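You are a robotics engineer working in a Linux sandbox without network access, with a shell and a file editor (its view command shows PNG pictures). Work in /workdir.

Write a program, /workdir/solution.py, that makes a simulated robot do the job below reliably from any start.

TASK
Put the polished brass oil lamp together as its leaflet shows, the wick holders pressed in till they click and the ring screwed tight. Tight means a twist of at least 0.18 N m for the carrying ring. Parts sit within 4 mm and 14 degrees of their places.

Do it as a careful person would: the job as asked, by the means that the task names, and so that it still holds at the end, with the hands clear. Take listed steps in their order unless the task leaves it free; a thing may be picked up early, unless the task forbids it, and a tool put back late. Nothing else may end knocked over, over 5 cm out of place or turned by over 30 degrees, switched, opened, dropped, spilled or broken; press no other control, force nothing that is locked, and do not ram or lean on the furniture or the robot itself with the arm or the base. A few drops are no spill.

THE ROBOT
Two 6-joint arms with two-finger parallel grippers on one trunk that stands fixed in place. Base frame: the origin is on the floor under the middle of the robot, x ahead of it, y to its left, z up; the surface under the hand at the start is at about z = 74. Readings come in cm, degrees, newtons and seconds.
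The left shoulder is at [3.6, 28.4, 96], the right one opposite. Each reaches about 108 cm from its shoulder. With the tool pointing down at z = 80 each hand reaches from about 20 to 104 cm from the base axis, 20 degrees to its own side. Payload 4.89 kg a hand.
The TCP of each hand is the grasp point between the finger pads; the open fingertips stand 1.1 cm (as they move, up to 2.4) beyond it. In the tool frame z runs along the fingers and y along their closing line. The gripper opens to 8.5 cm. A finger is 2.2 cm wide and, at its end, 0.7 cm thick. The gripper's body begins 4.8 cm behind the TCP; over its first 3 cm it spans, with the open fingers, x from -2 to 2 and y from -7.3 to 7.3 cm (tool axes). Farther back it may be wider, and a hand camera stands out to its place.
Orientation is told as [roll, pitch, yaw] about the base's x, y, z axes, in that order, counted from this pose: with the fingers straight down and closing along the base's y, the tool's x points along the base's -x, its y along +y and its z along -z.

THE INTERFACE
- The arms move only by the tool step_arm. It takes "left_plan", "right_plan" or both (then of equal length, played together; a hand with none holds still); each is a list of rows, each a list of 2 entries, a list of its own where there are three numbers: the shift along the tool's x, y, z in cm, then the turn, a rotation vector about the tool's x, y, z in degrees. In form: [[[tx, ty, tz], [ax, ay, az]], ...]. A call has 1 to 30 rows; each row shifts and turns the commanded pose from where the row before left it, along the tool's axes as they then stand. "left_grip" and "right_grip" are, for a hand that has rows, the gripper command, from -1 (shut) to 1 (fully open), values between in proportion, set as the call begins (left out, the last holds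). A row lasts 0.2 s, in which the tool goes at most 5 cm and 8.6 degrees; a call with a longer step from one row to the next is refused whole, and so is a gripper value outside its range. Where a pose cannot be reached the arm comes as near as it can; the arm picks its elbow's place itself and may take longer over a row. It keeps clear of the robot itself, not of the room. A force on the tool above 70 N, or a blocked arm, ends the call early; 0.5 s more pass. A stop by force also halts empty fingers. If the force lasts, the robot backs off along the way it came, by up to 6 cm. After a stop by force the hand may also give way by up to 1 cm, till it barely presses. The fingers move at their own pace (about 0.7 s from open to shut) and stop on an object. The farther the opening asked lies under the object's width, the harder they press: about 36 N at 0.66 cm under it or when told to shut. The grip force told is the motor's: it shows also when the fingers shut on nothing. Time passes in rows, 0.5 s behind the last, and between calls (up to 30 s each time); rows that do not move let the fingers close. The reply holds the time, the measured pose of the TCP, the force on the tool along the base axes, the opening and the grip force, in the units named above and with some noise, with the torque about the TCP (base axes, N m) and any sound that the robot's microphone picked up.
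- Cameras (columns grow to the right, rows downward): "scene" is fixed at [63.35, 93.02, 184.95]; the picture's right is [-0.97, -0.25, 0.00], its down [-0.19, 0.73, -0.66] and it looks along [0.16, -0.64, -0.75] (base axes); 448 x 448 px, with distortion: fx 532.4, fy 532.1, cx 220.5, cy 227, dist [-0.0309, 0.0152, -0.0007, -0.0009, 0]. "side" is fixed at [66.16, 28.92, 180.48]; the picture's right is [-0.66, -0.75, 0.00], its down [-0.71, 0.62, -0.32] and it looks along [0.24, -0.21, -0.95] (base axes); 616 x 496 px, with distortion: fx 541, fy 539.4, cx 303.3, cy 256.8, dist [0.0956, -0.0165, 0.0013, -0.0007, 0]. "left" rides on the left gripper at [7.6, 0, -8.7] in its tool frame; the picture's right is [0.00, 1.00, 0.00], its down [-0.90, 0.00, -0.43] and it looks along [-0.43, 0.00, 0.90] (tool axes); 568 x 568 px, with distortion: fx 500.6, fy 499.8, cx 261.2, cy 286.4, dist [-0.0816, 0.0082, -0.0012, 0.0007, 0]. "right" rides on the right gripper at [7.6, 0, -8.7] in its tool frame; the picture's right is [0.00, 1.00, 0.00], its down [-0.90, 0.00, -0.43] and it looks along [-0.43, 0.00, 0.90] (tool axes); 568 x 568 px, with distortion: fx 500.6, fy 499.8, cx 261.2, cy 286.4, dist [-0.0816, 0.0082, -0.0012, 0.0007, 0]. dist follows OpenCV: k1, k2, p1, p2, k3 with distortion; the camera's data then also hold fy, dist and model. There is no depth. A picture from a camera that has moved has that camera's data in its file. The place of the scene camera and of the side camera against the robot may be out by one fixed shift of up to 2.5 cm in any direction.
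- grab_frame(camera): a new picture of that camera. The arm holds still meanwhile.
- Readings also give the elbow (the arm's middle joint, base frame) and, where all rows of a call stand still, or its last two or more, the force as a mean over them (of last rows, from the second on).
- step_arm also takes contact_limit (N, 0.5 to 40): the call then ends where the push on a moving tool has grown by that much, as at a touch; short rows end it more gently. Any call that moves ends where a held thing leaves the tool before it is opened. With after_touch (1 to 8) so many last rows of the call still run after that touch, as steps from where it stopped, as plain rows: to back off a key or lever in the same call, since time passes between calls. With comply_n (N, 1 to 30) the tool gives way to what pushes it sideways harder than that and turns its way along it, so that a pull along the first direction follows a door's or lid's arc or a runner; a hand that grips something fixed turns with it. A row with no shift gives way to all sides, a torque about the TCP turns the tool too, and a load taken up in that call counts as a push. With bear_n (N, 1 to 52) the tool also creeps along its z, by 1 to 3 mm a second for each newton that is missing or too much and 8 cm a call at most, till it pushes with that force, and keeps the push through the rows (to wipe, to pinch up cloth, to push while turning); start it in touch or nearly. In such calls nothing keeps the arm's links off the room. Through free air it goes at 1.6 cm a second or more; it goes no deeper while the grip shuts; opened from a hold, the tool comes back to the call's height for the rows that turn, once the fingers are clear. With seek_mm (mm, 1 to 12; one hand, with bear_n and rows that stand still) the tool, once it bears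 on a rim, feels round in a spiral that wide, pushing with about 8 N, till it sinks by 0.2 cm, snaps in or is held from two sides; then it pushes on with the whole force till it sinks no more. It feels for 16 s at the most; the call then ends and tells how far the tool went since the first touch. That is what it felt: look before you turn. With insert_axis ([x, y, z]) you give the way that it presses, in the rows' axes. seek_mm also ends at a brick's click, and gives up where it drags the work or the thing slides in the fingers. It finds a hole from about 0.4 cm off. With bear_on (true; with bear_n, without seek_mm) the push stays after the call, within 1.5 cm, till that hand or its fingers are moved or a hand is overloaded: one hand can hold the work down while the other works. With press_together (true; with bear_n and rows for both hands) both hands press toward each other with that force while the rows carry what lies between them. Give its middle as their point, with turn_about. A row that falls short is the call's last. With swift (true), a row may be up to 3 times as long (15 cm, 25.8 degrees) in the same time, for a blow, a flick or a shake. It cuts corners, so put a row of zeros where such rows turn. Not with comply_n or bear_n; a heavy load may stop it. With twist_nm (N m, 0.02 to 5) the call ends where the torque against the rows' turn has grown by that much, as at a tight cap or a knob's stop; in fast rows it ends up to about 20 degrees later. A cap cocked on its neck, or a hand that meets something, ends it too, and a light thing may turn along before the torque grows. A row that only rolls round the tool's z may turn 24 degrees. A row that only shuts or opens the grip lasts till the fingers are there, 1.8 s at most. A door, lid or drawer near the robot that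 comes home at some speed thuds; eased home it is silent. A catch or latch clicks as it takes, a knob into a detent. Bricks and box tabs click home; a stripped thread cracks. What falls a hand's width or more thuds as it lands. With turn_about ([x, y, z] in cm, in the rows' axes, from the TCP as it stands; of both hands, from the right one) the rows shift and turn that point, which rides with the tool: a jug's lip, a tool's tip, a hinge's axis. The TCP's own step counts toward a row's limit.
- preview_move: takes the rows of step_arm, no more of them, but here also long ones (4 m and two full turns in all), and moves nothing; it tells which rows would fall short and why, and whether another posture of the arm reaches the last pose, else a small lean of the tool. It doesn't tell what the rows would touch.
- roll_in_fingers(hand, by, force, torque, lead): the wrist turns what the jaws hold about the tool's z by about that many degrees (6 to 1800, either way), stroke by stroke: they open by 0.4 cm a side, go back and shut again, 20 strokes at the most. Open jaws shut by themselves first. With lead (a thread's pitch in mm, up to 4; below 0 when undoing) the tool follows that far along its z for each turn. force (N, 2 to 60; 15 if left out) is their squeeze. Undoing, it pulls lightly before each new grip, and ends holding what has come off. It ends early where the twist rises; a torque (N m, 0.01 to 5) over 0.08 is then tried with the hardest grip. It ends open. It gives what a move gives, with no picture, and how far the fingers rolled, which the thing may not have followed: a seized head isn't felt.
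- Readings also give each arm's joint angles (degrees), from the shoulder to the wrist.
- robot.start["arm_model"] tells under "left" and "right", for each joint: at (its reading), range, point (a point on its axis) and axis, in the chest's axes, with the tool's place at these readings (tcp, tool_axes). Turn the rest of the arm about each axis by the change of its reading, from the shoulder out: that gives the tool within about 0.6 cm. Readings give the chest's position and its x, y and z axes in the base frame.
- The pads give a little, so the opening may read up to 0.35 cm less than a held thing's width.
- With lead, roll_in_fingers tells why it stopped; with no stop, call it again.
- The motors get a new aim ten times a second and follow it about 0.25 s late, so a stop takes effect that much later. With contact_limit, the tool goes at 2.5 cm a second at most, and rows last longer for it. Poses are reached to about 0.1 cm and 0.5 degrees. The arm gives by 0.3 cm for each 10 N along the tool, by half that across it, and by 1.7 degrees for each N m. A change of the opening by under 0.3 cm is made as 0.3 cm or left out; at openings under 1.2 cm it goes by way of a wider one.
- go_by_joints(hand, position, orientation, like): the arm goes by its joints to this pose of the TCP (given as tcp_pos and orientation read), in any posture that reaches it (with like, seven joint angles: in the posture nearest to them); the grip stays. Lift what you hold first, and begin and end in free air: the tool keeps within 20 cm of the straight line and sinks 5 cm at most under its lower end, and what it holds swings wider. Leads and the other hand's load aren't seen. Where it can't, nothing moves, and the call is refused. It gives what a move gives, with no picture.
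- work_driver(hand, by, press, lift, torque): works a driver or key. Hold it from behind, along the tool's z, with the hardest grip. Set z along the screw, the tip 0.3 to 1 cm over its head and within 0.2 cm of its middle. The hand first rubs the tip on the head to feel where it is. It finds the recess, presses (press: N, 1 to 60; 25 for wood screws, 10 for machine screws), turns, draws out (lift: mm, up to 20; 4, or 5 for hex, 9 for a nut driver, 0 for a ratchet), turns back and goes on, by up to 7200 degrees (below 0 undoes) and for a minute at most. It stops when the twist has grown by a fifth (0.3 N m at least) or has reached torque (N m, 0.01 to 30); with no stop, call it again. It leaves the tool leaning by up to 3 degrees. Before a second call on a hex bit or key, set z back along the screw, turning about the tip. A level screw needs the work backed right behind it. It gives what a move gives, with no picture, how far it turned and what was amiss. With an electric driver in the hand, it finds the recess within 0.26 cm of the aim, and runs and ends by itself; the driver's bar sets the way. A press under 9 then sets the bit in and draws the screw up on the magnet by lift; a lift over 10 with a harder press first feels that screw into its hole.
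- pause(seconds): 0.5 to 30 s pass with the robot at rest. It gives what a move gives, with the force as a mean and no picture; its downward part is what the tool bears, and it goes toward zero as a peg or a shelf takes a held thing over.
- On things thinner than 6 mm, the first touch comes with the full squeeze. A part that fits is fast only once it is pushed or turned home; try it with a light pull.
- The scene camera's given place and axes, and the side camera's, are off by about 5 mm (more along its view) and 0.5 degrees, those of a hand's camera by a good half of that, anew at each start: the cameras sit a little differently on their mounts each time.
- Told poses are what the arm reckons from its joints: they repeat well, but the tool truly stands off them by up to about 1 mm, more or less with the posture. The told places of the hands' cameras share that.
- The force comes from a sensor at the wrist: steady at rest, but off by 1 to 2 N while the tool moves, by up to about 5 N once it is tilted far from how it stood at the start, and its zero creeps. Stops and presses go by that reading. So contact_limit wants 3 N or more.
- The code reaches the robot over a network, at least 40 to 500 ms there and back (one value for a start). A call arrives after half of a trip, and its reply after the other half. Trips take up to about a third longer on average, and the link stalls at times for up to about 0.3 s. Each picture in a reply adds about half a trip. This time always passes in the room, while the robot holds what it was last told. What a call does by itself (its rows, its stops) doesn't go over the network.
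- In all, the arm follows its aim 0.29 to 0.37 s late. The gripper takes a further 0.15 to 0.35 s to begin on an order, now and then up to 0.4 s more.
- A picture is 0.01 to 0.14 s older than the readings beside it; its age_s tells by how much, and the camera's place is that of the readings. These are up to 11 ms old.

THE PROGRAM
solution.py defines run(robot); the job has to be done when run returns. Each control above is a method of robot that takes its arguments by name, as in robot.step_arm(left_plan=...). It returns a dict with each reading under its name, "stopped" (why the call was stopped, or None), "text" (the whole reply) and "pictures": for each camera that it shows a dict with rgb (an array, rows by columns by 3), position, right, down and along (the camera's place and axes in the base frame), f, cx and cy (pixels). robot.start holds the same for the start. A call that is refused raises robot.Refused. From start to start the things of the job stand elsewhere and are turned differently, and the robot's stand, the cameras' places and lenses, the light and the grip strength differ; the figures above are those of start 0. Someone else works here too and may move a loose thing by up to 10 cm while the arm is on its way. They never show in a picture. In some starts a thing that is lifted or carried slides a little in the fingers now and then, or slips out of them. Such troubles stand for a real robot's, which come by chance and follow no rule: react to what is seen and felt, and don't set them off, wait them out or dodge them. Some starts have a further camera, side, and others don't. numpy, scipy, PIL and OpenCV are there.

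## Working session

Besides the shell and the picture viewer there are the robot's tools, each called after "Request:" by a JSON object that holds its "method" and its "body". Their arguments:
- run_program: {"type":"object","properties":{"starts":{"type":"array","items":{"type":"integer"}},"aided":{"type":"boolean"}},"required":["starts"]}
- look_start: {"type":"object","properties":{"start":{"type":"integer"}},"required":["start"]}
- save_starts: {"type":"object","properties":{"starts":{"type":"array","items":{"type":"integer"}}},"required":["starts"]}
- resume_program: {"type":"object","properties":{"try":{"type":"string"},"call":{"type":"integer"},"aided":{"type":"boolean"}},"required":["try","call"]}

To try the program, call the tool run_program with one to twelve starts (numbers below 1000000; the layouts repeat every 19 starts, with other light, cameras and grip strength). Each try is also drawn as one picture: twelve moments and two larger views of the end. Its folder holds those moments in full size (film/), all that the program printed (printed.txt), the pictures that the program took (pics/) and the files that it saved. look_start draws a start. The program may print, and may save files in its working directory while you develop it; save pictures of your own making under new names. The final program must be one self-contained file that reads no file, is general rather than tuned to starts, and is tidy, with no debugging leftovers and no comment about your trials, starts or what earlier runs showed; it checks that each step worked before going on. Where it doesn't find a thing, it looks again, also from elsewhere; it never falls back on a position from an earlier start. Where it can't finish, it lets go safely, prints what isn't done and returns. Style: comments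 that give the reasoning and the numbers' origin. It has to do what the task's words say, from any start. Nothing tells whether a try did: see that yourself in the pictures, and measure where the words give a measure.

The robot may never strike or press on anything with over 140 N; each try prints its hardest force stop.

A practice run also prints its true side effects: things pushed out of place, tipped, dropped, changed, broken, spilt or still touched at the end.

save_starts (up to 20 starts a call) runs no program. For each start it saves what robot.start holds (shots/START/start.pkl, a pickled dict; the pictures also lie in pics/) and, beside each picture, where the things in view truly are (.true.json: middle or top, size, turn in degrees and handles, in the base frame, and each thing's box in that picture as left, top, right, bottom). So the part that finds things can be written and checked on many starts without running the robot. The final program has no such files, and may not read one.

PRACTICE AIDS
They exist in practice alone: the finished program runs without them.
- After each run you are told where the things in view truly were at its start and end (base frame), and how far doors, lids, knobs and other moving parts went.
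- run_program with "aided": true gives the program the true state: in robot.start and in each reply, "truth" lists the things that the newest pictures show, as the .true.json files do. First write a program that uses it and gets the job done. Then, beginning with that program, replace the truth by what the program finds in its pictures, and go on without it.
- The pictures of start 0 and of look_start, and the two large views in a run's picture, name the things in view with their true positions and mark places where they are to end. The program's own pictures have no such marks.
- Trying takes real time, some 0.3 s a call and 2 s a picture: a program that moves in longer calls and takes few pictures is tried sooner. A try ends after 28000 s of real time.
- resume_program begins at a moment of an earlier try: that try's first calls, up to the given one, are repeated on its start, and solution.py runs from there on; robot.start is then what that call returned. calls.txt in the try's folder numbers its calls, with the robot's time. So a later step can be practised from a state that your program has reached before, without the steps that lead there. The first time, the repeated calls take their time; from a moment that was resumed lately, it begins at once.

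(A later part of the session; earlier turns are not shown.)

```bash
cd /workdir/dev; cat m0_head.py m1_mesh.py m2_parts.py
```

```text
"""Put the brass oil lamp together as its leaflet shows.

Leaflet: 1 foot, 2 baluster, 3 drip pan, 4 shade bracket, 5 oil font, 6 font lid,
7 carrying ring (screwed on), 8 four wick holders (pressed in), 9 two shades.

The parts are found with the hand cameras by fitting the outlines of small mesh models.
Each grasp is chosen by trying hands, headings and leans against a model of the arm and
of what stands on the table. Units: cm, degrees, newtons; base frame unless said otherwise.
"""
import contextlib
import functools
import itertools

import cv2
import numpy as np
from scipy import ndimage
from scipy.spatial import cKDTree
from scipy.spatial.transform import Rotation

X, Y, Z = np.eye(3)
HANDS = ('left', 'right')


# ------------------------------------------------------------------ poses (4 x 4 matrices)

def vec(*values):
    return np.array(values, float)


def norm(v):
    return np.linalg.norm(v, axis=-1)


def unit(v):
    return np.asarray(v, float) / np.maximum(norm(v), 1e-12)[..., None]


def wrap(angle, period=360.0):
    return (angle + period / 2) % period - period / 2


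def heading_of(v):
    return np.degrees(np.arctan2(v[1], v[0]))


def angle_between(a, b):
    return np.degrees(np.arccos(np.clip(unit(a) @ unit(b), -1, 1)))


def turn(axis, degrees=1.0):
    """Rotation matrix for the rotation vector axis * degrees."""
    return cv2.Rodrigues(np.radians(np.asarray(axis, float) * degrees))[0]


def rotvec(R):
    return Rotation.from_matrix(R).as_rotvec(degrees=True)


def pose(p=(0, 0, 0), R=np.eye(3)):
    T = np.eye(4)
    T[:3, :3], T[:3, 3] = R, p
    return T


def inverse(T):
    return pose(-T[:3, :3].T @ T[:3, 3], T[:3, :3].T)


def apply(T, points):
    return np.asarray(points, float) @ T[:3, :3].T + T[:3, 3]


def shifted(T, by):
    return pose(T[:3, 3] + by, T[:3, :3])


def turned(T, R, about):
    return pose(about + R @ (T[:3, 3] - about), R @ T[:3, :3])


def blend(A, B, share):
    """The pose that lies this share of the way from A to B."""
    return pose(A[:3, 3] + share * (B[:3, 3] - A[:3, 3]),
                A[:3, :3] @ turn(rotvec(A[:3, :3].T @ B[:3, :3]), share))


# ------------------------------------------------------------------ meshes

NOTHING, BRASS, HOLE, COTTON, OIL, BLACK, WOOD = range(7)


class Mesh:
    """Triangles with a material each, from pieces (corners, triangles, material)."""

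    def __init__(self, *pieces):
        first = np.cumsum([0] + [len(p[0]) for p in pieces])
        self.corners = np.vstack([p[0] for p in pieces])
        self.faces = np.vstack([np.asarray(p[1]) + n for p, n in zip(pieces, first)])
        self.material = np.concatenate([np.full(len(p[1]), p[2]) for p in pieces])
        sides = {}
        for n, (a, b, c) in enumerate(self.faces.tolist()):
            for ends in ((a, b), (b, c), (c, a)):
                sides.setdefault((min(ends), max(ends)), []).append(n)
        self.edges = np.array(list(sides))
        self.edge_faces = np.array([(f[0], f[-1]) for f in sides.values()])
        low, high = self.corners.min(0), self.corners.max(0)
        self.middle = (low + high) / 2
        self.radius = norm(self.corners - self.middle).max()
        # Points over the surface, one to each 0.35 cm cell, and their materials.
        tri = self.corners[self.faces]
        area = norm(np.cross(tri[:, 1] - tri[:, 0], tri[:, 2] - tri[:, 0])) / 2
        face = np.repeat(np.arange(len(tri)), np.ceil(area * 40).astype(int))
        weights = np.random.default_rng(0).dirichlet((1, 1, 1), len(face))
        points = np.vstack([tri.reshape(-1, 3), np.einsum('nk,nkd->nd', weights, tri[face])])
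        kept = np.unique(np.floor(points / 0.35) @ (1, 1e3, 1e6), return_index=True)[1]
        self.skin, self.skin_material = points[kept], np.r_[np.repeat(self.material, 3), self.material[face]][kept]


def loft(rings, material, closed=False):
    """A skin over rings of equally many points (counter-clockwise, from the bottom up)."""
    rings = np.asarray(rings, float)
    m, n = rings.shape[:2]
    faces = []
    for i in range(m if closed else m - 1):
        for j in range(n):
            a, b = i * n + j, i * n + (j + 1) % n
            c, d = (i + 1) % m * n + (j + 1) % n, (i + 1) % m * n + j
            faces += [(a, b, c), (a, c, d)]
    corners = rings.reshape(-1, 3)
    if not closed:
        corners = np.vstack([corners, rings[0].mean(0), rings[-1].mean(0)])
        for j in range(n):
            faces += [(m * n, (j + 1) % n, j), (m * n + 1, (m - 1) * n + j, (m - 1) * n + (j + 1) % n)]
    return corners, faces, material


def circle(r, z, x=0.0, y=0.0, n=24):
    a = np.arange(n) * 2 * np.pi / n
    return np.c_[x + r * np.cos(a), y + r * np.sin(a), np.full(n, z)]


def rectangle(hx, hy, z, x=0.0, y=0.0):
    return np.array([(x + i * hx, y + j * hy, z) for i, j in ((1, 1), (-1, 1), (-1, -1), (1, -1))])


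def lathe(profile, x=0.0, y=0.0, material=BRASS, n=24):
    return loft([circle(r, z, x, y, n) for r, z in profile], material)


def box(hx, hy, z0, z1, x=0.0, y=0.0, material=BRASS):
    return loft([rectangle(hx, hy, z0, x, y), rectangle(hx, hy, z1, x, y)], material)


def patch(outline, material):
    """A one-sided flat spot, such as the dark mouth of a hole."""
    return np.asarray(outline), [(0, i, i + 1) for i in range(1, len(outline) - 1)], material


def placed(piece, T):
    return apply(T, piece[0]), piece[1], piece[2]


def bar(a, b, r):
    along = unit(np.subtract(b, a))
    side = unit(np.cross(along, Z if abs(along[2]) < 0.9 else X))
    return placed(lathe([(r, 0), (r, norm(np.subtract(b, a)))], n=12),
                  pose(a, np.c_[side, np.cross(along, side), along]))


def hoop(radius, r, z):
    """A torus in the x-z plane."""
    return loft([apply(pose((0, 0, z), turn(Y, a)) @ pose((radius, 0, 0)), circle(r, 0, n=10)[::-1])
                 for a in np.arange(0, 360, 18.0)], BRASS, closed=True)


# ------------------------------------------------------------------ the parts
# Sizes were measured from close pictures. Each part's own z runs up its axis as it sits on
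# the lamp, from its underside.

class Grip:
    """Where the pads meet a part: the point, the width there, the closing lines (None: any line
    across the axis) and the level (own z) that the pads must stay above. In a rough grip the
    part may turn, so it only serves for carries that don't tilt it."""

    def __init__(self, point, width, lines=None, floor=0.1, cost=0.0, rough=False):
        self.point, self.width, self.lines, self.floor = vec(*point), width, lines, floor
        self.cost, self.rough = cost, rough


def slanted(*angles, about=Y):
    """Closing lines at these angles to a part's own x, which is level while it rests."""
    return [turn(about, sign * angle) @ X for angle in angles for sign in (1, -1)]


class Kind:
    """A sort of thing. spin is the turn about its axis that changes nothing (0: any turn);
    leans are the tilts of that axis at which it can rest on the table."""

    def __init__(self, name, pieces, spin, grips=(), leans=(0,)):
        self.name, self.pieces, self.mesh, self.spin, self.grips = name, pieces, Mesh(*pieces), spin, grips
        self.rests = [self.resting(lean) for lean in leans]

    def resting(self, lean):
        """Its pose with its middle over the origin and its lowest point at z = 0."""
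        R = turn(X, lean)
        middle = R @ self.mesh.middle
        return pose((-middle[0], -middle[1], -(self.mesh.corners @ R[2]).min()), R)


def lug(x, y):
    """The steel plate and screw by which block and rack are fixed to the table."""
    return [box(0.9, 0.9, 0, 0.2, x, y, NOTHING), box(0.35, 0.35, 0.2, 0.45, x, y, NOTHING)]


ROD_TIP = 19.0                       # top of the rod over the table
SOCKET, SOCKET_TOP = 4.0, 3.4        # the font's sockets lie at (+-4, +-4), their mouths this high
PEG = 0.8                            # length of a wick holder's peg
WICK_SHOULDER = 2.2                  # level of its shoulder, on which the wick stands
THREAD = 0.55                        # the ring's thread takes this far over its seat
SLOT, SLOT_TOP = 7.6, 1.4            # the bracket's slots lie this far out, their mouths this high
TAB = 1.35                           # length of a shade's tab, up to its collar
BLOCK_HOLES, BLOCK_TOP = (-6, -2, 2, 6), 1.5
RACK_SLOTS, RACK_TOP = (-2.8, 2.8), 1.65

FOOT = Kind('lamp foot', [
    lathe([(6.68, 0), (6.68, 0.33), (4.5, 1.38), (1.6, 2.3), (1.47, 2.31), (1.47, 2.65)], n=56),
    loft([rectangle(0.4, 0.4, 2), rectangle(0.4, 0.4, 17.2), rectangle(0.22, 0.22, 18.0)], BRASS),
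    lathe([(0.25, 17.8), (0.25, ROD_TIP - 0.1), (0.2, ROD_TIP - 0.04)], n=12)], 90)
BALUSTER = Kind('baluster', [
    lathe([(1.47, 0), (1.47, 0.43), (1.0, 0.85), (1.53, 1.5), (1.72, 2.15), (1.45, 3.06), (1.03, 4.0),
           (1.39, 4.2), (1.39, 4.6)]),
    patch(circle(0.62, 4.61), HOLE), patch(circle(0.62, -0.01)[::-1], HOLE)],
    0, [Grip((0, 0, 2.15), 3.45)], (0, 83, 97))
PAN = Kind('drip pan', [
    lathe([(5.26, 0), (6.15, 0.58), (6.15, 0.86), (5.0, 0.3)], n=56),
    lathe([(1.15, 0), (1.15, 1.8)]), patch(circle(0.62, 1.81), HOLE)],
    0, [Grip((0, 0, 1.45), 2.3, floor=0.55)])
BRACKET = Kind('shade bracket', [
    lathe([(1.2, 0), (1.2, 1.4)]), box(7.2, 0.28, 0.04, 0.96), patch(rectangle(0.45, 0.45, 1.41), HOLE),
    *[piece for x in (-SLOT, SLOT) for piece in (
        box(0.64, 0.94, 0, SLOT_TOP - 0.03, x), patch(rectangle(0.26, 0.55, SLOT_TOP - 0.02, x), HOLE))]],
    180, [Grip((0, 0, 0.95), 2.4, [Y], floor=0.15),
          Grip((0, 0, 0.95), 2.4, slanted(60, about=Z), floor=0.15, cost=1.5, rough=True),
          Grip((0, 0, 1.1), 2.4, slanted(45, 32, about=Z), floor=0.7, cost=2.5, rough=True)])
FONT = Kind('oil font', [
    lathe([(1.85, 0), (2.3, 0.8), (2.81, 1.58), (2.88, 2.4), (2.51, 3.6)], n=32),
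    patch(circle(2.19, 3.61, n=32), OIL), patch(circle(0.9, 3.62), BRASS), patch(rectangle(0.44, 0.44, 3.63), HOLE),
    *[placed(piece, pose(R=turn(Z, angle))) for angle in (45, 135, 225, 315) for piece in (
        lathe([(0.58, 2.0), (0.86, 2.47), (0.86, 3.28), (0.97, SOCKET_TOP)], SOCKET * 2 ** 0.5),
        patch(circle(0.34, SOCKET_TOP + 0.01, SOCKET * 2 ** 0.5, n=16), HOLE),
        bar((2.4, 0, 1.55), (4.8, 0, 1.37), 0.48), bar((4.7, 0, 1.32), (5.55, 0, 1.7), 0.46))]],
    90, [Grip((0, 0, 2.1), 5.8, [X, Y], floor=0.5)])
LID = Kind('font lid', [
    lathe([(2.42, 0), (2.42, 0.7), (0.93, 1.78), (1.33, 2.39), (1.41, 3.03), (1.0, 3.8), (1.08, 3.91),
           (1.08, 4.2)], n=32),
    patch(circle(0.62, 4.21), HOLE), patch(circle(0.62, -0.01)[::-1], HOLE)],
    0, [Grip((0, 0, 2.85), 2.8, floor=1.5)], (0, 114))
RING = Kind('carrying ring', [
    lathe([(1.28, 0), (1.28, 0.97), (0.75, 1.07), (0.65, 1.5)]), hoop(1.7, 0.33, 3.33)],
    180, [Grip((0, 0, 3.33), 4.0, [X], floor=0.3), Grip((0, 0, 0.55), 2.55, [X], floor=-2, cost=1.5),
          Grip((0, 0, 3.33), 4.0, slanted(20, 35), floor=-2, cost=1.5, rough=True)], (104, 0))
WICK = Kind('wick holder', [
    lathe([(0.2, 0), (0.29, 0.1), (0.29, PEG)], n=16), lathe([(0.73, PEG + 0.02), (0.73, 1.88), (0.36, 2.2)]),
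    lathe([(0.25, 2.2), (0.25, 2.78), (0.11, 3.1)], material=COTTON, n=12)],
    0, [Grip((0, 0, 1.55), 1.5, floor=PEG + 0.24), Grip((0, 0, 1.3), 1.5, floor=-2, cost=0.3),
        Grip((0, 0, 1.35), 1.8, slanted(20), floor=-2, cost=1.5, rough=True),
        Grip((0, 0, 1.45), 2.4, slanted(40), floor=-2, cost=2.5, rough=True),
        Grip((0, 0, 1.55), 3.1, [Z] + slanted(75), floor=-2, cost=3.5, rough=True)], (90,))
SHIELD = ((0.84, 2.18), (2.46, 4.03), (2.49, 7.28), (1.36, 7.09))       # half of a shade's outline
SHADE = Kind('lamp shade', [
    *[loft([[(x, y, z) for x, z in outline[::-1]] for y in (-0.1, 0.1)], BRASS) for outline in (
        [*SHIELD, *[(-x, z) for x, z in SHIELD[::-1]]], [(1.36, 7.09), (0, 8.67), (-1.36, 7.09)])],
    box(0.74, 0.36, TAB, 2.29), box(0.48, 0.18, 0, TAB)],
    180, [Grip((0, 0, 7.2), 0.2, [Y], floor=5.0), Grip((0, 0, 5.2), 4.96, [X], floor=3.0, cost=1.0)], (90,))
BLOCK = Kind('wooden block', [
    box(8, 1.6, 0, BLOCK_TOP, material=WOOD), *[patch(circle(0.38, BLOCK_TOP + 0.01, x), HOLE) for x in BLOCK_HOLES],
    *[piece for x in (-8.85, 8.85) for piece in lug(x, 0)]], 180)
RACK = Kind('shade rack', [
    box(1.8, 4.5, 0, RACK_TOP, material=WOOD), *[piece for y in (-5.35, 5.35) for piece in lug(0, y)]], 180)
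IN_RACK = [pose((0, y, 0.3)) for y in RACK_SLOTS]
FULL_RACK = Kind('rack with the shades', RACK.pieces + [placed(p, T) for T in IN_RACK for p in SHADE.pieces], 180)

STACK = (BALUSTER, PAN, BRACKET, FONT, LID, RING)           # the leaflet's order, steps 2 to 7
SEAT = dict(zip(STACK, 2.6 + np.cumsum([0, 4.6, 1.8, 1.4, 3.6, 4.2])))     # collar plus the parts' heights
```

```bash
cd /workdir/dev; cat m3_vision.py
```

```text
# ------------------------------------------------------------------ pictures and outline fitting

class Thing:
    """A part and its pose: in the base frame, or in the tool's axes while a hand holds it.
    Without a kind it is the small correction of a camera's pose."""

    def __init__(self, kind=None, T=np.eye(4), place=None):
        self.kind, self.T, self.hand = kind, T, None
        self.place = place                     # the rod, socket or slot that holds it, if any

    def at(self, tools):
        return tools[self.hand] @ self.T if self.hand else self.T

    @property
    def middle(self):
        return apply(self.T, self.kind.mesh.middle)


class Mount(Thing):
    """The errors of a hand's camera: T corrects its place, gains its brightness and colour cast."""

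    gains = 1.0


class View:
    """One picture of a hand camera, with the hands' poses and openings at that moment."""

    def __init__(self, picture, hand, mount, tools, openings):
        self.f = vec(picture['f'], picture.get('fy', picture['f']))
        self.centre = vec(picture['cx'], picture['cy'])
        self.dist = np.array(picture.get('dist', np.zeros(5)), float)
        u, _, vt = np.linalg.svd(np.c_[picture['right'], picture['down'], picture['along']])
        self.told = pose(picture['position'], u @ vt)
        # The mount's error holds for all pictures of this camera, the arm's for this one only.
        self.hand, self.mount, self.error, self.tools = hand, mount, Thing(), tools
        self.grippers = [(gripper_mesh(round(openings[h], 1), h == hand), tools[h]) for h in HANDS]
        self.size = vec(*picture['rgb'].shape[1::-1])
        self.colours = cv2.GaussianBlur(picture['rgb'].astype(np.float32), (0, 0), 0.7)
        self.develop()

    def develop(self):
        r, g, b = np.moveaxis(self.colours * np.float32(self.mount.gains), 2, 0)
        # The channels are linear in the colours, so a blurred edge keeps its place.
        self.yellow, self.light, self.gold = (r + g) / 2 - 1.2 * b, (r + 2 * g + b) / 4, 0.7 * g - 1.1 * b
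        # Yellow over light reads about 0.8 on brass, 0.4 on wood, below 0 on the table and on paper.
        self.warm = self.yellow > 0.2 * self.light + 2

    @property
    def T(self):
        return self.told @ self.mount.T @ self.error.T

    def pixels(self, local):
        """Pixels of points given in the camera's own axes."""
        x, y = (local[..., :2] / np.maximum(local[..., 2:], 0.5)).T
        k1, k2, p1, p2, k3 = self.dist
        r2 = np.minimum(x * x + y * y, 2.0)
        k = 1 + r2 * (k1 + r2 * (k2 + r2 * k3))
        return np.array([x * k + 2 * p1 * x * y + p2 * (r2 + 2 * x * x),
                         y * k + p1 * (r2 + 2 * y * y) + 2 * p2 * x * y]).T * self.f + self.centre

    def project(self, points):
        return self.pixels(apply(inverse(self.T), points))

    def rays(self, uv):
        """The rays (x, y, 1) through these pixels, in the camera's own axes."""
        flat = cv2.undistortPoints(((np.reshape(uv, (-1, 1, 2)) - self.centre) / self.f), np.eye(3), self.dist)[:, 0]
        return np.c_[flat, np.ones(len(flat))]

    def on_level(self, uv, z):
        """Where the rays through these pixels meet the level z."""
        rays = self.rays(uv) @ self.T[:3, :3].T
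        return self.T[:3, 3] + rays * ((z - self.T[2, 3]) / np.minimum(rays[:, 2], -1e-3))[:, None]

    def inside(self, uv, border=2):
        return np.all((uv >= border) & (uv <= self.size - 1 - border), axis=-1)

    def stage(self, thing, others=()):
        """The thing as body 0, with whatever may hide it or lie behind it; None if it is out of view."""
        bodies = [(t.kind.mesh, t.at(self.tools)) for t in [thing] + [t for t in others if t is not thing]]
        bodies += self.grippers
        middles = apply(inverse(self.T), [apply(T, mesh.middle) for mesh, T in bodies])
        spread = np.degrees(np.arcsin(np.minimum(vec(*[mesh.radius for mesh, _ in bodies]) / norm(middles), 1)))
        if angle_between(middles[0], Z) > spread[0] + 40:
            return None
        near = angle_between(middles, middles[0]) < spread + spread[0] + 2
        return Stage(self, [body for body, keep in zip(bodies, near) if keep])


def balance(views):
    """Sets a camera's gains from pictures whose middle thirds show mostly the table. The colour
    limits in this program hold where the table reads red 86, green 99, blue 79."""
    thirds = np.vstack([np.array_split(view.colours[::4, ::4], 3)[1].reshape(-1, 3) for view in views])
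    views[0].mount.gains = vec(86, 99, 79) / np.maximum(np.median(thirds, 0), 1)
    for view in views:
        view.develop()


def sample(image, uv):
    return ndimage.map_coordinates(image, [uv[..., 1], uv[..., 0]], order=1, mode='nearest')


class Stage:
    """Meshes (mesh, pose) as one camera sees them: tells what lies in front along a ray."""

    def __init__(self, view, bodies):
        self.view, self.bodies = view, bodies
        self.local, self.front = [], []
        tris, material, owner = [], [], []
        for n, (mesh, T) in enumerate(bodies):
            local = apply(inverse(view.T) @ T, mesh.corners)
            tri = local[mesh.faces]
            front = np.einsum('ij,ij->i', np.cross(tri[:, 1] - tri[:, 0], tri[:, 2] - tri[:, 0]), tri[:, 0]) < 0
            keep = front & (tri[:, :, 2].min(1) > 1.0)
            self.local.append(local)
            self.front.append(front)
            tris.append(tri[keep])
            material.append(mesh.material[keep])
            owner.append(np.full(keep.sum(), n))
        tris = np.concatenate(tris)
        self.flat, self.nearness = tris[:, :, :2] / tris[:, :, 2:], 1 / tris[:, :, 2]
        self.low, self.high = self.flat.min(1), self.flat.max(1)
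        # A last entry stands for the empty background.
        self.material = np.append(np.concatenate(material), NOTHING)
        self.owner = np.append(np.concatenate(owner), -1)

    def hit(self, xy):
        """Material, body and depth of the nearest face along the rays (x, y, 1)."""
        face, depth = np.full(len(xy), -1), np.full(len(xy), np.inf)
        if len(xy):
            some = np.flatnonzero(np.all((self.high >= xy.min(0)) & (self.low <= xy.max(0)), 1))
            low, high, x, y = self.low[some], self.high[some], xy[:, :1], xy[:, 1:]
            ray, tri = np.nonzero((x >= low[:, 0]) & (x <= high[:, 0]) & (y >= low[:, 1]) & (y <= high[:, 1]))
            tri = some[tri]
            d = self.flat[tri] - xy[ray, None]
            a, b = np.roll(d, -1, 1), np.roll(d, -2, 1)
            w = a[..., 1] * b[..., 0] - a[..., 0] * b[..., 1]
            inside = (w >= 0).all(1) & (w.sum(1) > 1e-14)
            ray, tri, w = ray[inside], tri[inside], w[inside]
            z = w.sum(1) / (w * self.nearness[tri]).sum(1)
            order = np.argsort(-z)
            face[ray[order]], depth[ray[order]] = tri[order], z[order]
        return self.material[face], self.owner[face], depth

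    def outline(self, n, spacing=3.0):
        """Points (own axes) on body n where two materials meet in the picture, with the
        picture's normal there and the materials behind and ahead of it."""
        mesh, local, front, view = self.bodies[n][0], self.local[n], self.front[n], self.view
        f0, f1 = mesh.edge_faces.T
        ends = mesh.edges[(front[f0] != front[f1]) | ((f0 == f1) & front[f0])]
        ends = ends[local[ends, 2].min(1) > 1.0]
        flat = local[ends, :2] / local[ends, 2:]
        length = np.minimum(norm(flat[:, 1] - flat[:, 0]) * view.f[0], 2000)
        total = np.cumsum(length)
        marks = np.arange(spacing / 2, total[-1] if len(total) else 0, spacing)
        edge = np.searchsorted(total, marks)
        share = ((total[edge] - marks) / length[edge])[:, None]
        a, b = ends[edge].T
        own = mesh.corners[a] * share + mesh.corners[b] * (1 - share)
        point = local[a] * share + local[b] * (1 - share)
        normal = unit(flat[edge, 1] - flat[edge, 0])[:, ::-1] * (1, -1)
        keep = view.inside(view.pixels(point), 4)
        own, point, normal = own[keep], point[keep], normal[keep]
        xy, step = point[:, :2] / point[:, 2:], normal * 1.2 / view.f[0]
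        (m0, _, z0), (m1, _, z1) = self.hit(xy - step), self.hit(xy + step)
        # Seen if nothing lies well in front of it on either side.
        keep = (m0 != m1) & (np.minimum(z0, z1) > point[:, 2] - 1.0)
        owners = self.hit(np.vstack([xy - step, xy + step]))[1].reshape(2, -1)
        keep &= np.where(z0 < z1, owners[0], owners[1]) == n
        return own[keep], normal[keep], m0[keep], m1[keep]


# What each material reads, roughly, in the yellow, the light and the gold channel.
READINGS = vec((-10, 70, 10, -20, 0, -5, 45), (85, 85, 20, 170, 60, 30, 105), (-25, 35, 5, -65, -10, -10, -10))


def expected_edges(stage):
    """The points (own axes) of body 0's outline that should show well, with their normals in the
    picture, the channel that shows them best and the sign of its step along the normal."""
    own, normal, m0, m1 = stage.outline(0)

    def beside(material):
        return (m0 == material) | (m1 == material)

    channel = np.select([beside(HOLE), beside(BRASS) & beside(WOOD), beside(BRASS) | beside(WOOD)], [1, 2, 0], 1)
    step = READINGS[channel, m1] - READINGS[channel, m0]
    return [a[np.abs(step) >= 40] for a in (own, normal, channel, np.sign(step))]


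def match_edges(stage, reach):
    """Looks along the normals of body 0's outline, reach pixels each way, for the edges that
    belong there. Gives the points (own axes), the normals, the pixels found and which were found."""
    view = stage.view
    own, normal, channel, sign = expected_edges(stage)
    uv = view.project(apply(stage.bodies[0][1], own))
    offsets = np.arange(-reach - 1.5, reach + 1.6, 0.5)
    line = uv[:, None] + normal[:, None] * offsets[:, None]
    profile = np.choose(channel[:, None], [sample(image, line) for image in (view.yellow, view.light, view.gold)])
    rise, offsets = (profile[:, 4:] - profile[:, :-4]) * sign[:, None], offsets[2:-2]
    peak = np.zeros(rise.shape, bool)
    peak[:, 1:-1] = (rise[:, 1:-1] >= rise[:, :-2]) & (rise[:, 1:-1] > rise[:, 2:]) & (rise[:, 1:-1] > 8)
    # Highlights on the brass make strong inner edges, so nearness counts beside strength.
    merit = peak * np.minimum(rise, 30) * np.exp(-0.5 * (offsets / (reach + 0.5)) ** 2)
    best, rows = np.clip(merit.argmax(1), 1, len(offsets) - 2), np.arange(len(uv))
    a, b, c = rise[rows, best - 1], rise[rows, best], rise[rows, best + 1]
    offset = offsets[best] + np.clip(0.25 * (a - c) / np.minimum(a - 2 * b + c, -1e-6), -0.5, 0.5)
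    return own, normal, uv + normal * offset[:, None], merit.max(1) > 0


def support(views, thing, others):
    """The share of the thing's visible outline that lies on an edge, and how many points it has."""
    found = [np.zeros(0, bool)]
    for view in views:
        stage = view.stage(thing, others)
        if stage:
            # 0.07 cm is what the models may be off by.
            away = norm(apply(stage.bodies[0][1], thing.kind.mesh.middle) - view.T[:3, 3])
            found.append(match_edges(stage, max(1.5, round(0.14 * view.f[0] / away) / 2))[3])
    found = np.concatenate(found)
    return found.sum() / max(len(found), 1), len(found)


def find_turn(views, thing, others, headings):
    """Gives an upright thing that of these headings at which its outline lies closest to the pictures' edges."""
    def misfit(heading):
        thing.T = pose(thing.T[:3, 3], turn(Z, heading))
        misses = [vec(2)]
        for stage in filter(None, (view.stage(thing, others) for view in views)):
            own, _, uv, found = match_edges(stage, 3)
            misses.append(np.where(found, np.minimum(norm(stage.view.project(apply(thing.T, own)) - uv), 2), 2))
        return np.concatenate(misses).mean()

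    thing.T = pose(thing.T[:3, 3], turn(Z, min(headings, key=misfit)))


class Play:
    """How far some things may be off together: spreads along (cm) and about (degrees) a frame's axes."""

    def __init__(self, things, frame, shift, swing):
        # The frame is squared up, or its rounding errors would multiply from fit to fit.
        self.things, self.frame, self.used = things, pose(frame[:3, 3], turn(rotvec(frame[:3, :3]))), np.zeros(6)
        self.spread = np.r_[np.broadcast_to(shift, 3), np.radians(np.broadcast_to(swing, 3))]

    def slopes(self, frame, points, gradient):
        gradient = gradient @ frame[:3, :3]
        return np.c_[gradient, np.cross(apply(inverse(frame), points), gradient)] * self.spread

    def frame_in(self, view):
        hand = self.things[0].hand
        return view.tools[hand] @ self.frame if hand else self.frame

    def move(self, by):
        self.used += by
        by = by * self.spread
        moved = self.frame @ pose(by[:3], turn(np.degrees(by[3:])))
        for thing in self.things:
            thing.T = moved @ inverse(self.frame) @ thing.T
        self.frame = moved


def sliding(things, shift, swing):
    """The play of things that stay on their level and keep their lean."""
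    return Play(things, pose(things[0].middle), (shift, shift, 0), (0, 0, swing))


def wobble(view, shift=0.05):
    """The play of one picture's camera: the arm truly stands up to 0.1 cm off its told pose."""
    return Play([view.error], np.eye(4), shift, shift / 2)


def fit(views, others, plays, reaches):
    """Moves things and cameras within their plays until the outlines lie on the pictures' edges.
    Each round looks so many pixels far for the edges."""
    things = list(dict.fromkeys(t for play in plays for t in play.things if t.kind))
    for reach in reaches:
        slopes, misses = [np.zeros((0, 6 * len(plays)))], [np.zeros(0)]
        for view in views:
            for thing in things:
                stage = view.stage(thing, others)
                if not stage:
                    continue
                own, normal, uv, found = match_edges(stage, reach)
                if found.sum() < max(6, 0.3 * len(found)):
                    continue
                own, normal, uv = own[found], normal[found], uv[found]
                points = apply(stage.bodies[0][1], own)
                local = apply(inverse(view.T), points)
                gradient = np.c_[normal, -(normal * local[:, :2]).sum(1) / local[:, 2]] * view.f[0] / local[:, 2:]
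                gradient = gradient @ view.T[:3, :3].T
                rows = np.zeros((len(own), len(plays), 6))
                for n, play in enumerate(plays):
                    if thing in play.things:
                        rows[:, n] = play.slopes(play.frame_in(view), points, gradient)
                    elif view.mount in play.things or view.error in play.things:
                        rows[:, n] = -play.slopes(view.T, points, gradient)
                slopes.append(rows.reshape(len(own), -1))
                misses.append(((view.pixels(local) - uv) * normal).sum(1))
        slopes, misses = np.vstack(slopes), np.concatenate(misses)
        used = np.concatenate([play.used for play in plays])
        step = np.zeros(len(used))
        for _ in range(6):
            # Stray edges count little. Neighbouring points err alike, hence the low weight of each.
            weight = 0.2 / (1 + ((misses + slopes @ step) / (reach / 3)) ** 2)
            step = np.linalg.solve(slopes.T @ (slopes * weight[:, None]) + np.eye(len(used)),
                                   -slopes.T @ (weight * misses) - used)
        for play, by in zip(plays, step.reshape(-1, 6)):
            play.move(by)


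def sweep(views, others, play, count=21):
    """Moves the things to where, on a grid over their whole play, their outline meets the most
    edges. It finds what lies too far off for a fit. Tells by how much that place is better."""
    axes = [np.linspace(-1, 1, count) if spread else [0] for spread in play.spread]
    grid = np.stack(np.meshgrid(*axes), -1).reshape(-1, 6)
    moves = grid * play.spread
    turns = Rotation.from_rotvec(moves[:, 3:]).as_matrix().transpose(0, 2, 1).astype(np.float32)
    score, total = np.zeros(len(grid)), 1
    for view in views:
        images, frame = np.array([view.yellow, view.light, view.gold]), play.frame_in(view)
        for stage in filter(None, (view.stage(thing, others) for thing in play.things)):
            edges = expected_edges(stage)
            own, normal, channel, sign = (a[::1 + len(a) * len(play.things) // 150] for a in edges)
            moved = apply(inverse(frame) @ stage.bodies[0][1], own) @ turns + moves[:, None, :3]
            uv = view.project(apply(frame, moved))
            ends = [np.clip(uv + side * normal, 0, view.size - 1).round().astype(int) for side in (-2.5, 2.5)]
            behind, ahead = (images[channel, end[..., 1], end[..., 0]] for end in ends)
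            score += np.clip((ahead - behind) * sign / 30, -0.3, 1).sum(1)
            total += len(own)
    score = score / total - 0.02 * norm(grid)
    play.move(grid[score.argmax()])
    return score.max() - score[len(grid) // 2]
```

```bash
cd /workdir/dev; cat m4_robot.py m5_find.py
```

```text
# ------------------------------------------------------------------ the arm and the gripper

DOWN = np.diag([-1.0, 1.0, -1.0])        # tool axes with the fingers straight down
FULL_OPEN = 8.5
# Hand camera in the tool's axes; it looks 25.7 degrees across the fingers.
CAMERA = pose((7.6, 0, -8.7), turn(Y, -25.7) @ turn(Z, 90))
# Link lengths as robot.start['arm_model'] gives them; the arms are mirror images.
UPPER_ARM, FOREARM, WRIST_ASIDE, WRIST_LINK, TOOL_LENGTH = 42.5, 39.2, 13.4, 10.0, 24.2
SHOULDER = vec(6, 42, 96)
SIDE = {'left': 1, 'right': -1}
# Joint ranges, drawn in from the stops, the straight elbow and the folded wrist.
JOINT_LOW, JOINT_HIGH = vec(-100, -60, 9, -30, 26, -170), vec(100, 105, 150, 255, 154, 170)


def tool_axes(heading, lean, bank=0):
    """Fingers pointing down, then leant toward the heading. Lean above 0 puts the camera underneath;
    bank is the slope of the closing line."""
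    return turn(Z, heading) @ turn(X, bank) @ turn(Y, -lean) @ DOWN


def wrist_axes(hand):
    return np.array([[-1, 0, 0], [0, 0, -SIDE[hand]], [0, -SIDE[hand], 0]], float)


def joints_for(hand, T):
    """The six joint angles for a tool pose (elbow up, wrist as at the start), or None."""
    side = SIDE[hand]
    wrist = T[:3, 3] - TOOL_LENGTH * T[:3, 2] - SHOULDER * (1, side, 1)
    out = np.hypot(wrist[0], wrist[1])
    if out < 2 * WRIST_ASIDE:
        return None
    swing = heading_of(wrist) + side * np.degrees(np.arcsin(WRIST_ASIDE / out))
    plane = turn(Z, swing)
    wrist, z = wrist @ plane, T[:3, 2] @ plane
    tip = np.degrees(np.arccos(np.clip(-side * z[1], -1, 1)))
    pitch = np.arctan2(-z[0], -z[2])
    ahead, up = wrist[0] - WRIST_LINK * np.cos(pitch), wrist[2] + WRIST_LINK * np.sin(pitch)
    cosine = (ahead ** 2 + up ** 2 - UPPER_ARM ** 2 - FOREARM ** 2) / (2 * UPPER_ARM * FOREARM)
    if abs(cosine) > 1:
        return None
    elbow = np.arccos(cosine)
    lift = np.arctan2(ahead, up) - np.arctan2(FOREARM * np.sin(elbow), UPPER_ARM + FOREARM * np.cos(elbow))
    roll = (plane @ turn(Y, np.degrees(pitch)) @ turn(X, side * tip)).T @ T[:3, :3] @ wrist_axes(hand).T
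    q = vec(-side * swing, *np.degrees([lift, elbow, lift + elbow - pitch]), tip,
            np.degrees(np.arctan2(roll[0, 2], roll[0, 0])))
    return q if np.all((q >= JOINT_LOW) & (q <= JOINT_HIGH)) else None


def arm_pose(hand, q):
    """The tool pose for these joint angles, and the arm as balls (x, y, z, radius)."""
    side = SIDE[hand]
    plane = turn(Z, -side * q[0])
    inward = -side * plane[:, 1]
    upper = plane @ turn(Y, q[1]) @ Z * UPPER_ARM
    elbow = SHOULDER * (1, side, 1) + upper + 0.7 * inward
    first = elbow + plane @ turn(Y, q[1] + q[2]) @ Z * FOREARM
    second = first + (WRIST_ASIDE - 0.7) * inward
    link = plane @ turn(Y, q[1] + q[2] - q[3])
    third = second + WRIST_LINK * link[:, 0]
    R = link @ turn(X, side * q[4]) @ turn(Y, q[5]) @ wrist_axes(hand)
    tubes = ((elbow, first, 9, 5.5), (first - inward, second, 4, 4.6),
             (second - 3 * link[:, 0], third, 4, 4.6), (third - 3 * R[:, 2], third + 8 * R[:, 2], 4, 4.4),
             (elbow + WRIST_ASIDE * inward, elbow + WRIST_ASIDE * inward - upper / 2, 4, 7.5))
    balls = np.vstack([np.c_[np.linspace(a, b, n), np.full(n, r)] for a, b, n, r in tubes])
    return pose(third + TOOL_LENGTH * R[:, 2], R), balls


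def shell(hand, q, margin):
    """Points this far outside an arm and its gripper, to keep the other arm off it."""
    T, balls = arm_pose(hand, q)
    gripper = vec((0, 0, -12, 6), (8, 0, -10, 2.5), (0, 4, -5, 4), (0, -4, -5, 4), (0, 0, 0.5, 4))
    balls = np.vstack([balls, np.c_[apply(T, gripper[:, :3]), gripper[:, 3]]])
    rays = unit(np.random.default_rng(0).normal(size=(120, 3)))
    return (balls[:, None, :3] + rays * (balls[:, None, 3:] + margin)).reshape(-1, 3)


def fingertip(opening):
    """How far the fingertips stand beyond the TCP: they swing on links 5.75 cm long."""
    return np.sqrt(5.75 ** 2 - (3.7 - (FULL_OPEN - opening) / 2) ** 2) - 3.3


def gripper_boxes(opening):
    """The gripper as boxes (pose, half sizes, rounding) in the tool's axes; the pads come first."""
    inner, tip = opening / 2, fingertip(opening)

    def link(a, b, half_x, r):
        a, b = vec(0, *a), vec(0, *b)
        return pose((a + b) / 2, np.c_[X, np.cross(unit(b - a), X), unit(b - a)]), (half_x - r, 0, norm(b - a) / 2), r

    one_side = [
        (pose((0, inner + 0.37, tip - 1.87)), (1.1, 0.37, 1.87), 0),
        (pose((0, inner + 0.95, tip - 2.3)), (0.75, 0.25, 1.9), 0),
        link((inner + 0.8, tip - 4.2), (inner + 2.5, tip - 4.4), 1.7, 0.65),
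        link((inner + 2.5, tip - 4.4), (6.0, -6.4 - 0.26 * opening), 1.5, 0.7),
        link((inner + 0.8, tip - 4.2), (1.3, -7.7), 1.95, 0.6)]
    mirror = np.diag([1.0, -1, 1, 1])
    return [part for T, half, r in one_side for part in ((T, half, r), (mirror @ T @ mirror, half, r))] + [
        (pose((0, 0, -7.3)), (1.5, 3.3, 2.0), 0.5),                       # palm
        (pose((0, 0, -13.0)), (0.9, 0.9, 0.9), 2.9),                      # housing
        (pose((-4.7, 0, -10.1)), (1.2, 1.6, 2.2), 0),                     # plug on its back
        (pose((8.2, 0, -9.9), turn(Y, -25.7)), (1.3, 1.3, 1.3), 0),       # camera
        (pose((5.3, 0, -11.4), turn(Y, -25.7)), (2.2, 0.5, 0.5), 0)]      # its stalk


@functools.lru_cache(None)
def gripper_mesh(opening, fingers_only):
    """The gripper as something that hides things; its own camera has only the fingers in view."""
    return Mesh(*[placed(box(h[0] + r, h[1] + r, -h[2] - r, h[2] + r, material=BLACK), T)
                  for T, h, r in gripper_boxes(opening)[:10 if fingers_only else None]])


TOUCHING = -0.15        # with this much spare room the fingers all but touch something


class Room:
    """The table top and the points of all that stands on it: tells how much room a pose leaves."""

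    # Least gaps: fingers to things and to the table, gripper's body, arm, carried part.
    FINGER_GAP, TABLE_GAP, BODY_GAP, ARM_GAP, LOAD_GAP = 0.2, 0.03, 0.55, 1.5, 0.7

    def __init__(self, table, points):
        self.table, self.points, self.tree = table, points, cKDTree(points)
        self.shapes, self.known = {}, {}

    def spare(self, hand, T, opening, load=None):
        """Room (cm, 2 at most) beyond the least gaps; below 0 the pose won't do.
        Without a hand, the arm and its reach are left out."""
        key = (hand, opening, np.round(T[:3] + 1e-4, 2).tobytes())
            spare = self.arm_spare(hand, T) if hand else 2.0
            self.known[key] = spare if spare < -1 else min(spare, self.gripper_spare(T, opening))
        spare = self.known[key]
        if load is not None:
            points = apply(T, load)
            nearest = self.tree.query(points, distance_upper_bound=3.0)[0].min()
            spare = min(spare, min(nearest, points[:, 2].min() - self.table) - self.LOAD_GAP)
        return spare

    def arm_spare(self, hand, T):
        q = joints_for(hand, T)
        if q is None:
            return -9.0
        balls = arm_pose(hand, q)[1]
        arm = np.minimum(self.tree.query(balls[:, :3], distance_upper_bound=10)[0], balls[:, 2] - self.table)
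        # The hand, its camera included, has to stay off its own forearm and first wrist joint.
        own = norm(balls[:11, None, :3] - apply(T, [(8.2, 0, -9.9), (0, 5, -6), (0, -5, -6)])) - balls[:11, 3:]
        spare = min((arm - balls[:, 3]).min() - self.ARM_GAP, own.min() - 4.0, 2.0)
        return max(spare, spare / 2)           # these gaps are wide, so a shortfall counts half

    def gripper_spare(self, T, opening):
        if opening not in self.shapes:
            self.shapes[opening] = [np.array(column, float) for column in zip(*gripper_boxes(opening))]
        frames, half, rounding = self.shapes[opening]
        frames = T @ frames
        low = frames[:, 2, 3] - (np.abs(frames[:, 2, :3]) * half).sum(1) - rounding - self.table
        if low[:4].min() < self.TABLE_GAP:
            return low[:4].min() - self.TABLE_GAP
        spare = min(low[4:].min() - self.BODY_GAP, 2.0)
        reach = norm(half) + rounding + 2.5
        for n, near in enumerate(self.tree.query_ball_point(frames[:, :3, 3], reach, return_sorted=False)):
            if near and spare > -0.2:
                outside = np.abs((self.points[near] - frames[n, :3, 3]) @ frames[n, :3, :3]) - half[n]
                gap = norm(np.maximum(outside, 0)).min() - rounding[n]
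                spare = min(spare, gap - (self.FINGER_GAP if n < 4 else self.BODY_GAP))
        return spare

    def column(self, hand, T, rise, opening):
        """Least spare room on the straight way up from T."""
        spare = 2.0
        for height in np.linspace(0, rise, int(np.ceil(rise / 2.0)) + 1):
            spare = min(spare, self.spare(hand, shifted(T, height * Z), opening))
            if spare < 0:
                break
        return spare


# ------------------------------------------------------------------ finding things

def hidden_by(view, things):
    """The pixels that these things and the grippers cover, with a rim for their errors."""
    stage = Stage(view, [(t.kind.mesh, t.at(view.tools)) for t in things] + view.grippers)
    corners = view.pixels(np.c_[stage.flat.reshape(-1, 2), np.ones(3 * len(stage.flat))])
    cover = np.zeros(view.warm.shape, np.uint8)
    for triangle in np.clip(corners, -3000, 3000).round().astype(np.int32).reshape(-1, 3, 2):
        cv2.fillConvexPoly(cover, triangle, 1)
    return cv2.dilate(cover, np.ones((11, 11), np.uint8)) > 0


class Blob:
    """A warm patch of a picture that no known thing explains."""

    def __init__(self, view, mask, free, table):
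        self.view, self.mask, self.free = view, mask, free
        uv = np.c_[columns, rows]
        self.middle = uv.mean(0)
        self.place = view.on_level(self.middle, table + 1)[0]
        rim = (cv2.dilate(mask.astype(np.uint8), np.ones((9, 9), np.uint8)) > 0) & ~mask
        self.whole = free[rim].mean()
        # Drawings on the leaflet are framed in white, floor tiles by other tiles.
        self.on_table = np.mean(((view.light < 1.45 * np.median(view.light)) & ~view.warm)[rim]) > 0.7
        self.brass = np.median(view.yellow[mask] / view.light[mask]) > 0.42
        steps = np.linspace(-1, 1, 40) * (1.25 * np.abs(uv - self.middle).max() + 4)
        self.grid = self.middle + np.stack(np.meshgrid(steps, steps), -1).reshape(-1, 2)
        self.rays = view.rays(self.grid)[:, :2]

    def read(self, image, shift=0):
        uv = np.round(self.grid + shift).astype(int)
        inside = self.view.inside(uv, 0)
        return image[uv[:, 1] * inside, uv[:, 0] * inside] & inside

    def overlap(self, kind, T, slide=True):
        """How well the kind's silhouette covers the blob (1 at best), slid onto it; and the slid pose."""
        material = Stage(self.view, [(kind.mesh, T)]).hit(self.rays)[0]
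        cover = (material != NOTHING) & (material != COTTON)
        seen = cover & self.read(self.free)
        if not seen.any():
            return 0.0, T
        shift = slide * (self.middle - self.grid[seen].mean(0))
        mask, free = self.read(self.mask, shift), self.read(self.free, shift)
        score = (cover & mask).sum() / max((cover & free | mask).sum(), 1) * min(1, 0.3 + free[cover].mean())
        if (material == COTTON).any():
            white = sample(self.view.light, self.grid + shift) > 1.2 * np.median(self.view.light[::8, ::8])
            score *= 0.8 + 0.2 * (white & ~mask)[material == COTTON].mean()
        a, b = self.view.on_level([self.middle - shift, self.middle], T[2, 3] + 1)
        return score, shifted(T, b - a)

    def guesses(self, kind, table):
        """The best pose, with its overlap, for each way in which the kind can rest."""
        for rest in kind.rests:
            upright = abs(rest[2, 2]) > 0.999
            x, y, _ = self.view.on_level(self.middle, table + min(apply(rest, kind.mesh.middle)[2], 2))[0]
            tried = []
            for heading in np.arange(0, max(kind.spin, 1) if upright else 360, min(20, 45 / kind.mesh.radius)):
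                tried.append(self.overlap(kind, pose((x, y, table), turn(Z, heading)) @ rest))
            yield self.overlap(kind, max(tried, key=lambda pair: pair[0])[1])


def blobs_of(view, things, table):
    free = ~hidden_by(view, things)
    free[:3], free[-3:], free[:, :3], free[:, -3:] = False, False, False, False
    count, labels, stats, _ = cv2.connectedComponentsWithStats((view.warm & free).astype(np.uint8))
    blobs = [Blob(view, labels == n, free, table) for n in range(1, count) if stats[n, cv2.CC_STAT_AREA] >= 80]
    return [blob for blob in blobs if blob.on_table and blob.whole > 0.7 and norm(blob.place - view.T[:3, 3]) < 70]


def looks_warm(view, thing, others):
    """The share of the thing's visible brass or wood that is warm in the picture, and the count of samples."""
    stage = view.stage(thing, others)
    if not stage:
        return 0.0, 0
    local = apply(inverse(view.T) @ stage.bodies[0][1], thing.kind.mesh.skin[::1 + len(thing.kind.mesh.skin) // 200])
    local = local[view.inside(view.pixels(local)) & (local[:, 2] > 1)]
    material, owner, _ = stage.hit(local[:, :2] / local[:, 2:])
    uv = view.pixels(local[(owner == 0) & np.isin(material, (BRASS, WOOD))])
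    near_warm = cv2.dilate(view.warm.astype(np.uint8), np.ones((9, 9), np.uint8))
    return sample(near_warm, uv).sum() / max(len(uv), 1), len(uv)


def identify(blob, kinds, views, things, table):
    """The thing of one of these kinds that explains the blob and suits the other views, or None."""
    view = blob.view
    area = blob.mask.sum() * (norm(blob.place - view.T[:3, 3]) / view.f[0]) ** 2
    guesses = [(score, Thing(kind, T)) for kind in kinds if 0.02 < area / len(kind.mesh.skin) < 0.14
               and (blob.brass or kind in (BLOCK, FULL_RACK)) for score, T in blob.guesses(kind, table)]
    best = (0.68, None)
    for score, thing in sorted(guesses, key=lambda pair: -pair[0])[:3]:
        if score > 0.45:
            fit([view], things, [sliding([thing], 1, 10)], (8, 5, 3, 2))
            share = support([view], thing, things)[0]
            best = max(best, ((blob.overlap(thing.kind, thing.T, False)[0] + share) / 2, thing), key=lambda p: p[0])
    if best[1]:
        shares = [share for share, count in (looks_warm(v, best[1], things) for v in views) if count >= 15]
        if shares and np.median(shares) > 0.6:
            return best[1]
    return None


def detect(views, things, wanted, table):
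    """Finds as many as it can of the wanted kinds (a list, with repeats) among the unexplained blobs."""
    found, wanted = [], list(wanted)
    # Blobs that lie whole in a picture are the surest; cut ones are tried after them.
    for least in (0.97, 0.7):
        for view in views:
            for blob in sorted(blobs_of(view, things + found, table), key=lambda b: -b.mask.sum()) if wanted else ():
                if blob.whole >= least and not any(norm(t.middle - blob.place) < 1.5 for t in found):
                    thing = identify(blob, dict.fromkeys(wanted), views, things + found, table)
                    if thing:
                        found.append(thing)
                        wanted.remove(thing.kind)
    return found


class Clue:
    """The brass and the cotton in one picture that the known things don't explain."""

    def __init__(self, view, things):
        usual = np.median(view.light)
        # Gold over light reads 0.2 to 0.4 on brass and under 0.12 on wood; cotton is 1.5 times as light as the table.
        brass = ndimage.binary_dilation((view.gold > 0.17 * view.light) & (view.light > 0.3 * usual))
        white = ndimage.binary_dilation(~view.warm & (view.light > 1.3 * usual))
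        self.view, self.new = view, brass & ~hidden_by(view, [t for t in things if t.kind not in (BLOCK, RACK)])
        # A point of a sought part gains on its own colour, and loses the farther it lies from all that could hide it.
        off = np.minimum(ndimage.distance_transform_edt(~(brass | white | hidden_by(view, []))) / 14, 1)
        self.merits = np.pad([0.3 * self.new - off, 0.3 * white - off], ((0, 0), (1, 1), (1, 1)))

    def merit(self, points, cotton=False):
        uv = np.clip(self.view.project(points).round() + 1, 0, self.view.size + 1).astype(int)
        return self.merits[np.asarray(cotton, int), uv[..., 1], uv[..., 0]]


def hunt(clues, things, middle, shift, swing):
    """Moves of the things about the middle (base frame), the best first, that put their skins on the clues
    of all pictures. The best of many random guesses each climb by ever smaller random steps."""
    rng = np.random.default_rng(0)
    material = np.concatenate([t.kind.mesh.skin_material for t in things])
    points = np.vstack([apply(t.T, t.kind.mesh.skin) for t in things]) - middle
    # Each point that is taken lies farthest from those before it, so tips and rims are among them.
    some, gaps = [], np.where(np.isin(material, (BRASS, COTTON)), 1e3 + norm(points), 0)
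    for _ in range(80):
        some.append(gaps.argmax())
        gaps = np.minimum(gaps, norm(points - points[some[-1]]))
    spread = np.r_[np.broadcast_to(shift, 3), np.broadcast_to(swing, 3)]

    def merit(moves):
        turns = Rotation.from_rotvec(moves[:, 3:], degrees=True).as_matrix().transpose(0, 2, 1)
        moved = middle + moves[:, None, :3] + points[some] @ turns
        cotton = material[some] == COTTON
        return sum(clue.merit(moved, cotton) @ (1 + 3 * cotton) for clue in clues)

    moves = rng.uniform(-1, 1, (6000, 6)) * spread
    moves = moves[np.argsort(-merit(moves))[:30]]
    for scale in np.geomspace(1, 0.05, 24):
        steps = rng.normal(size=(30, 20, 6)) * scale * np.minimum(spread, (0.6, 0.6, 0.6, 25, 25, 25))
        tries = moves[:, None] + steps * (np.arange(20) > 0)[:, None]
        moves = tries[np.arange(30), merit(tries.reshape(-1, 6)).reshape(30, 20).argmax(1)]
    return [pose(middle + move[:3], turn(move[3:])) @ pose(-middle) for move in moves[np.argsort(-merit(moves))]]


def poses_near(seed, kind, clues):
    """For each way in which the kind rests, the three best poses near the seed whose axes differ."""
    for rest in kind.rests:
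        guess, axes = Thing(kind, shifted(rest, seed - apply(rest, kind.mesh.middle))), []
        for move in hunt(clues, [guess], seed, min(0.6 * kind.mesh.radius, 2.5), (50, 50, 180)):
            T = move @ guess.T
            if len(axes) < 3 and all(angle_between(T[:3, 2], axis) > 15 for axis in axes):
                axes.append(T[:3, 2])
                yield T


def detect_anyhow(views, things, kind, table, leaflet):
    """A part of this kind in any pose, such as on the block or leaning on something, where the last
    picture and another show unexplained brass; or None."""
    clues = [Clue(view, things) for view in views]
    _, _, stats, middles = cv2.connectedComponentsWithStats(clues[-1].new.astype(np.uint8))
    best = (0.72, None)
    for middle in middles[1:][stats[1:, cv2.CC_STAT_AREA] >= 80]:
        ray = np.array([views[-1].on_level(middle, z)[0] for z in np.arange(table + 0.3, table + 22, 0.2)])
        merit = ndimage.uniform_filter1d(sum(clue.merit(ray) for clue in clues[:-1]), 3)
        seed = ray[merit > merit.max() - 0.05].mean(0)
        if merit.max() < 0.1 or (norm(leaflet - seed) < 2).any():
            continue
        for T in poses_near(seed, kind, clues):
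            thing = Thing(kind, T)
            for reaches in ((7, 5, 4), (5, 3, 2, 2)):
                fit(views, things, [Play([thing], pose(thing.middle), 0.3, 15)], reaches)
            shares = [share for share, count in (support([view], thing, things) for view in views) if count >= 20]
            if len(shares) > 1 and apply(thing.T, kind.mesh.corners)[:, 2].min() > table - 0.3:
                # From above, a standing part looks much the same upside down, which is the less likely.
                best = max(best, (np.mean(shares) + 0.02 * thing.T[2, 2], thing), key=lambda pair: pair[0])
    thing = best[1]
    if thing and not kind.spin:
        # As in its resting poses, a round part's own x is level.
        thing.T = thing.T @ pose(R=turn(Z, heading_of(thing.T[2, :3]) - 90))
    return thing


def find_leaflet(views, table):
    """Points over the leaflet, which leans back from a straight edge on the table (none if unseen).
    Cast onto the table, its paper lies behind that edge from wherever it is seen."""
    width, height, slope = 42, 27, 60                  # measured from pictures
    cast = [np.zeros((0, 2))]
    for view in views:
        paper = (view.light > 1.5 * np.median(view.light)) & ~view.warm & ~hidden_by(view, [])
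        _, labels, stats, _ = cv2.connectedComponentsWithStats(paper.astype(np.uint8))
        rows, columns = np.nonzero(np.isin(labels, 1 + np.flatnonzero(stats[1:, cv2.CC_STAT_AREA] > 2000))[::3, ::3])
        if len(rows):
            points = view.on_level(3.0 * np.c_[columns, rows], table)
            cast.append(points[norm(points - view.T[:3, 3]) < 70, :2])
    cast = np.vstack(cast)
    if len(cast) < 200:
        return np.zeros((0, 3))

    def edge(heading):
        points = cast @ turn(Z, heading)[:2, :2]
        front = np.partition(points[:, 0], 20)[20]
        return points[points[:, 0] < front + 0.8], front, heading

    points, front, heading = max((edge(heading) for heading in range(-70, 71)), key=lambda e: len(e[0]))
    # An end that wasn't seen may lie on either side.
    low, high = points[:, 1].min(), points[:, 1].max()
    along = np.linspace(min(low, high - width) - 0.2, max(high, low + width) + 0.2, 60)
    along, up = (grid.ravel() for grid in np.meshgrid(along, np.arange(0, height, 0.8)))
    return np.c_[front - 0.4 + up / np.tan(np.radians(slope)), along, table + up] @ turn(Z, heading).T
```

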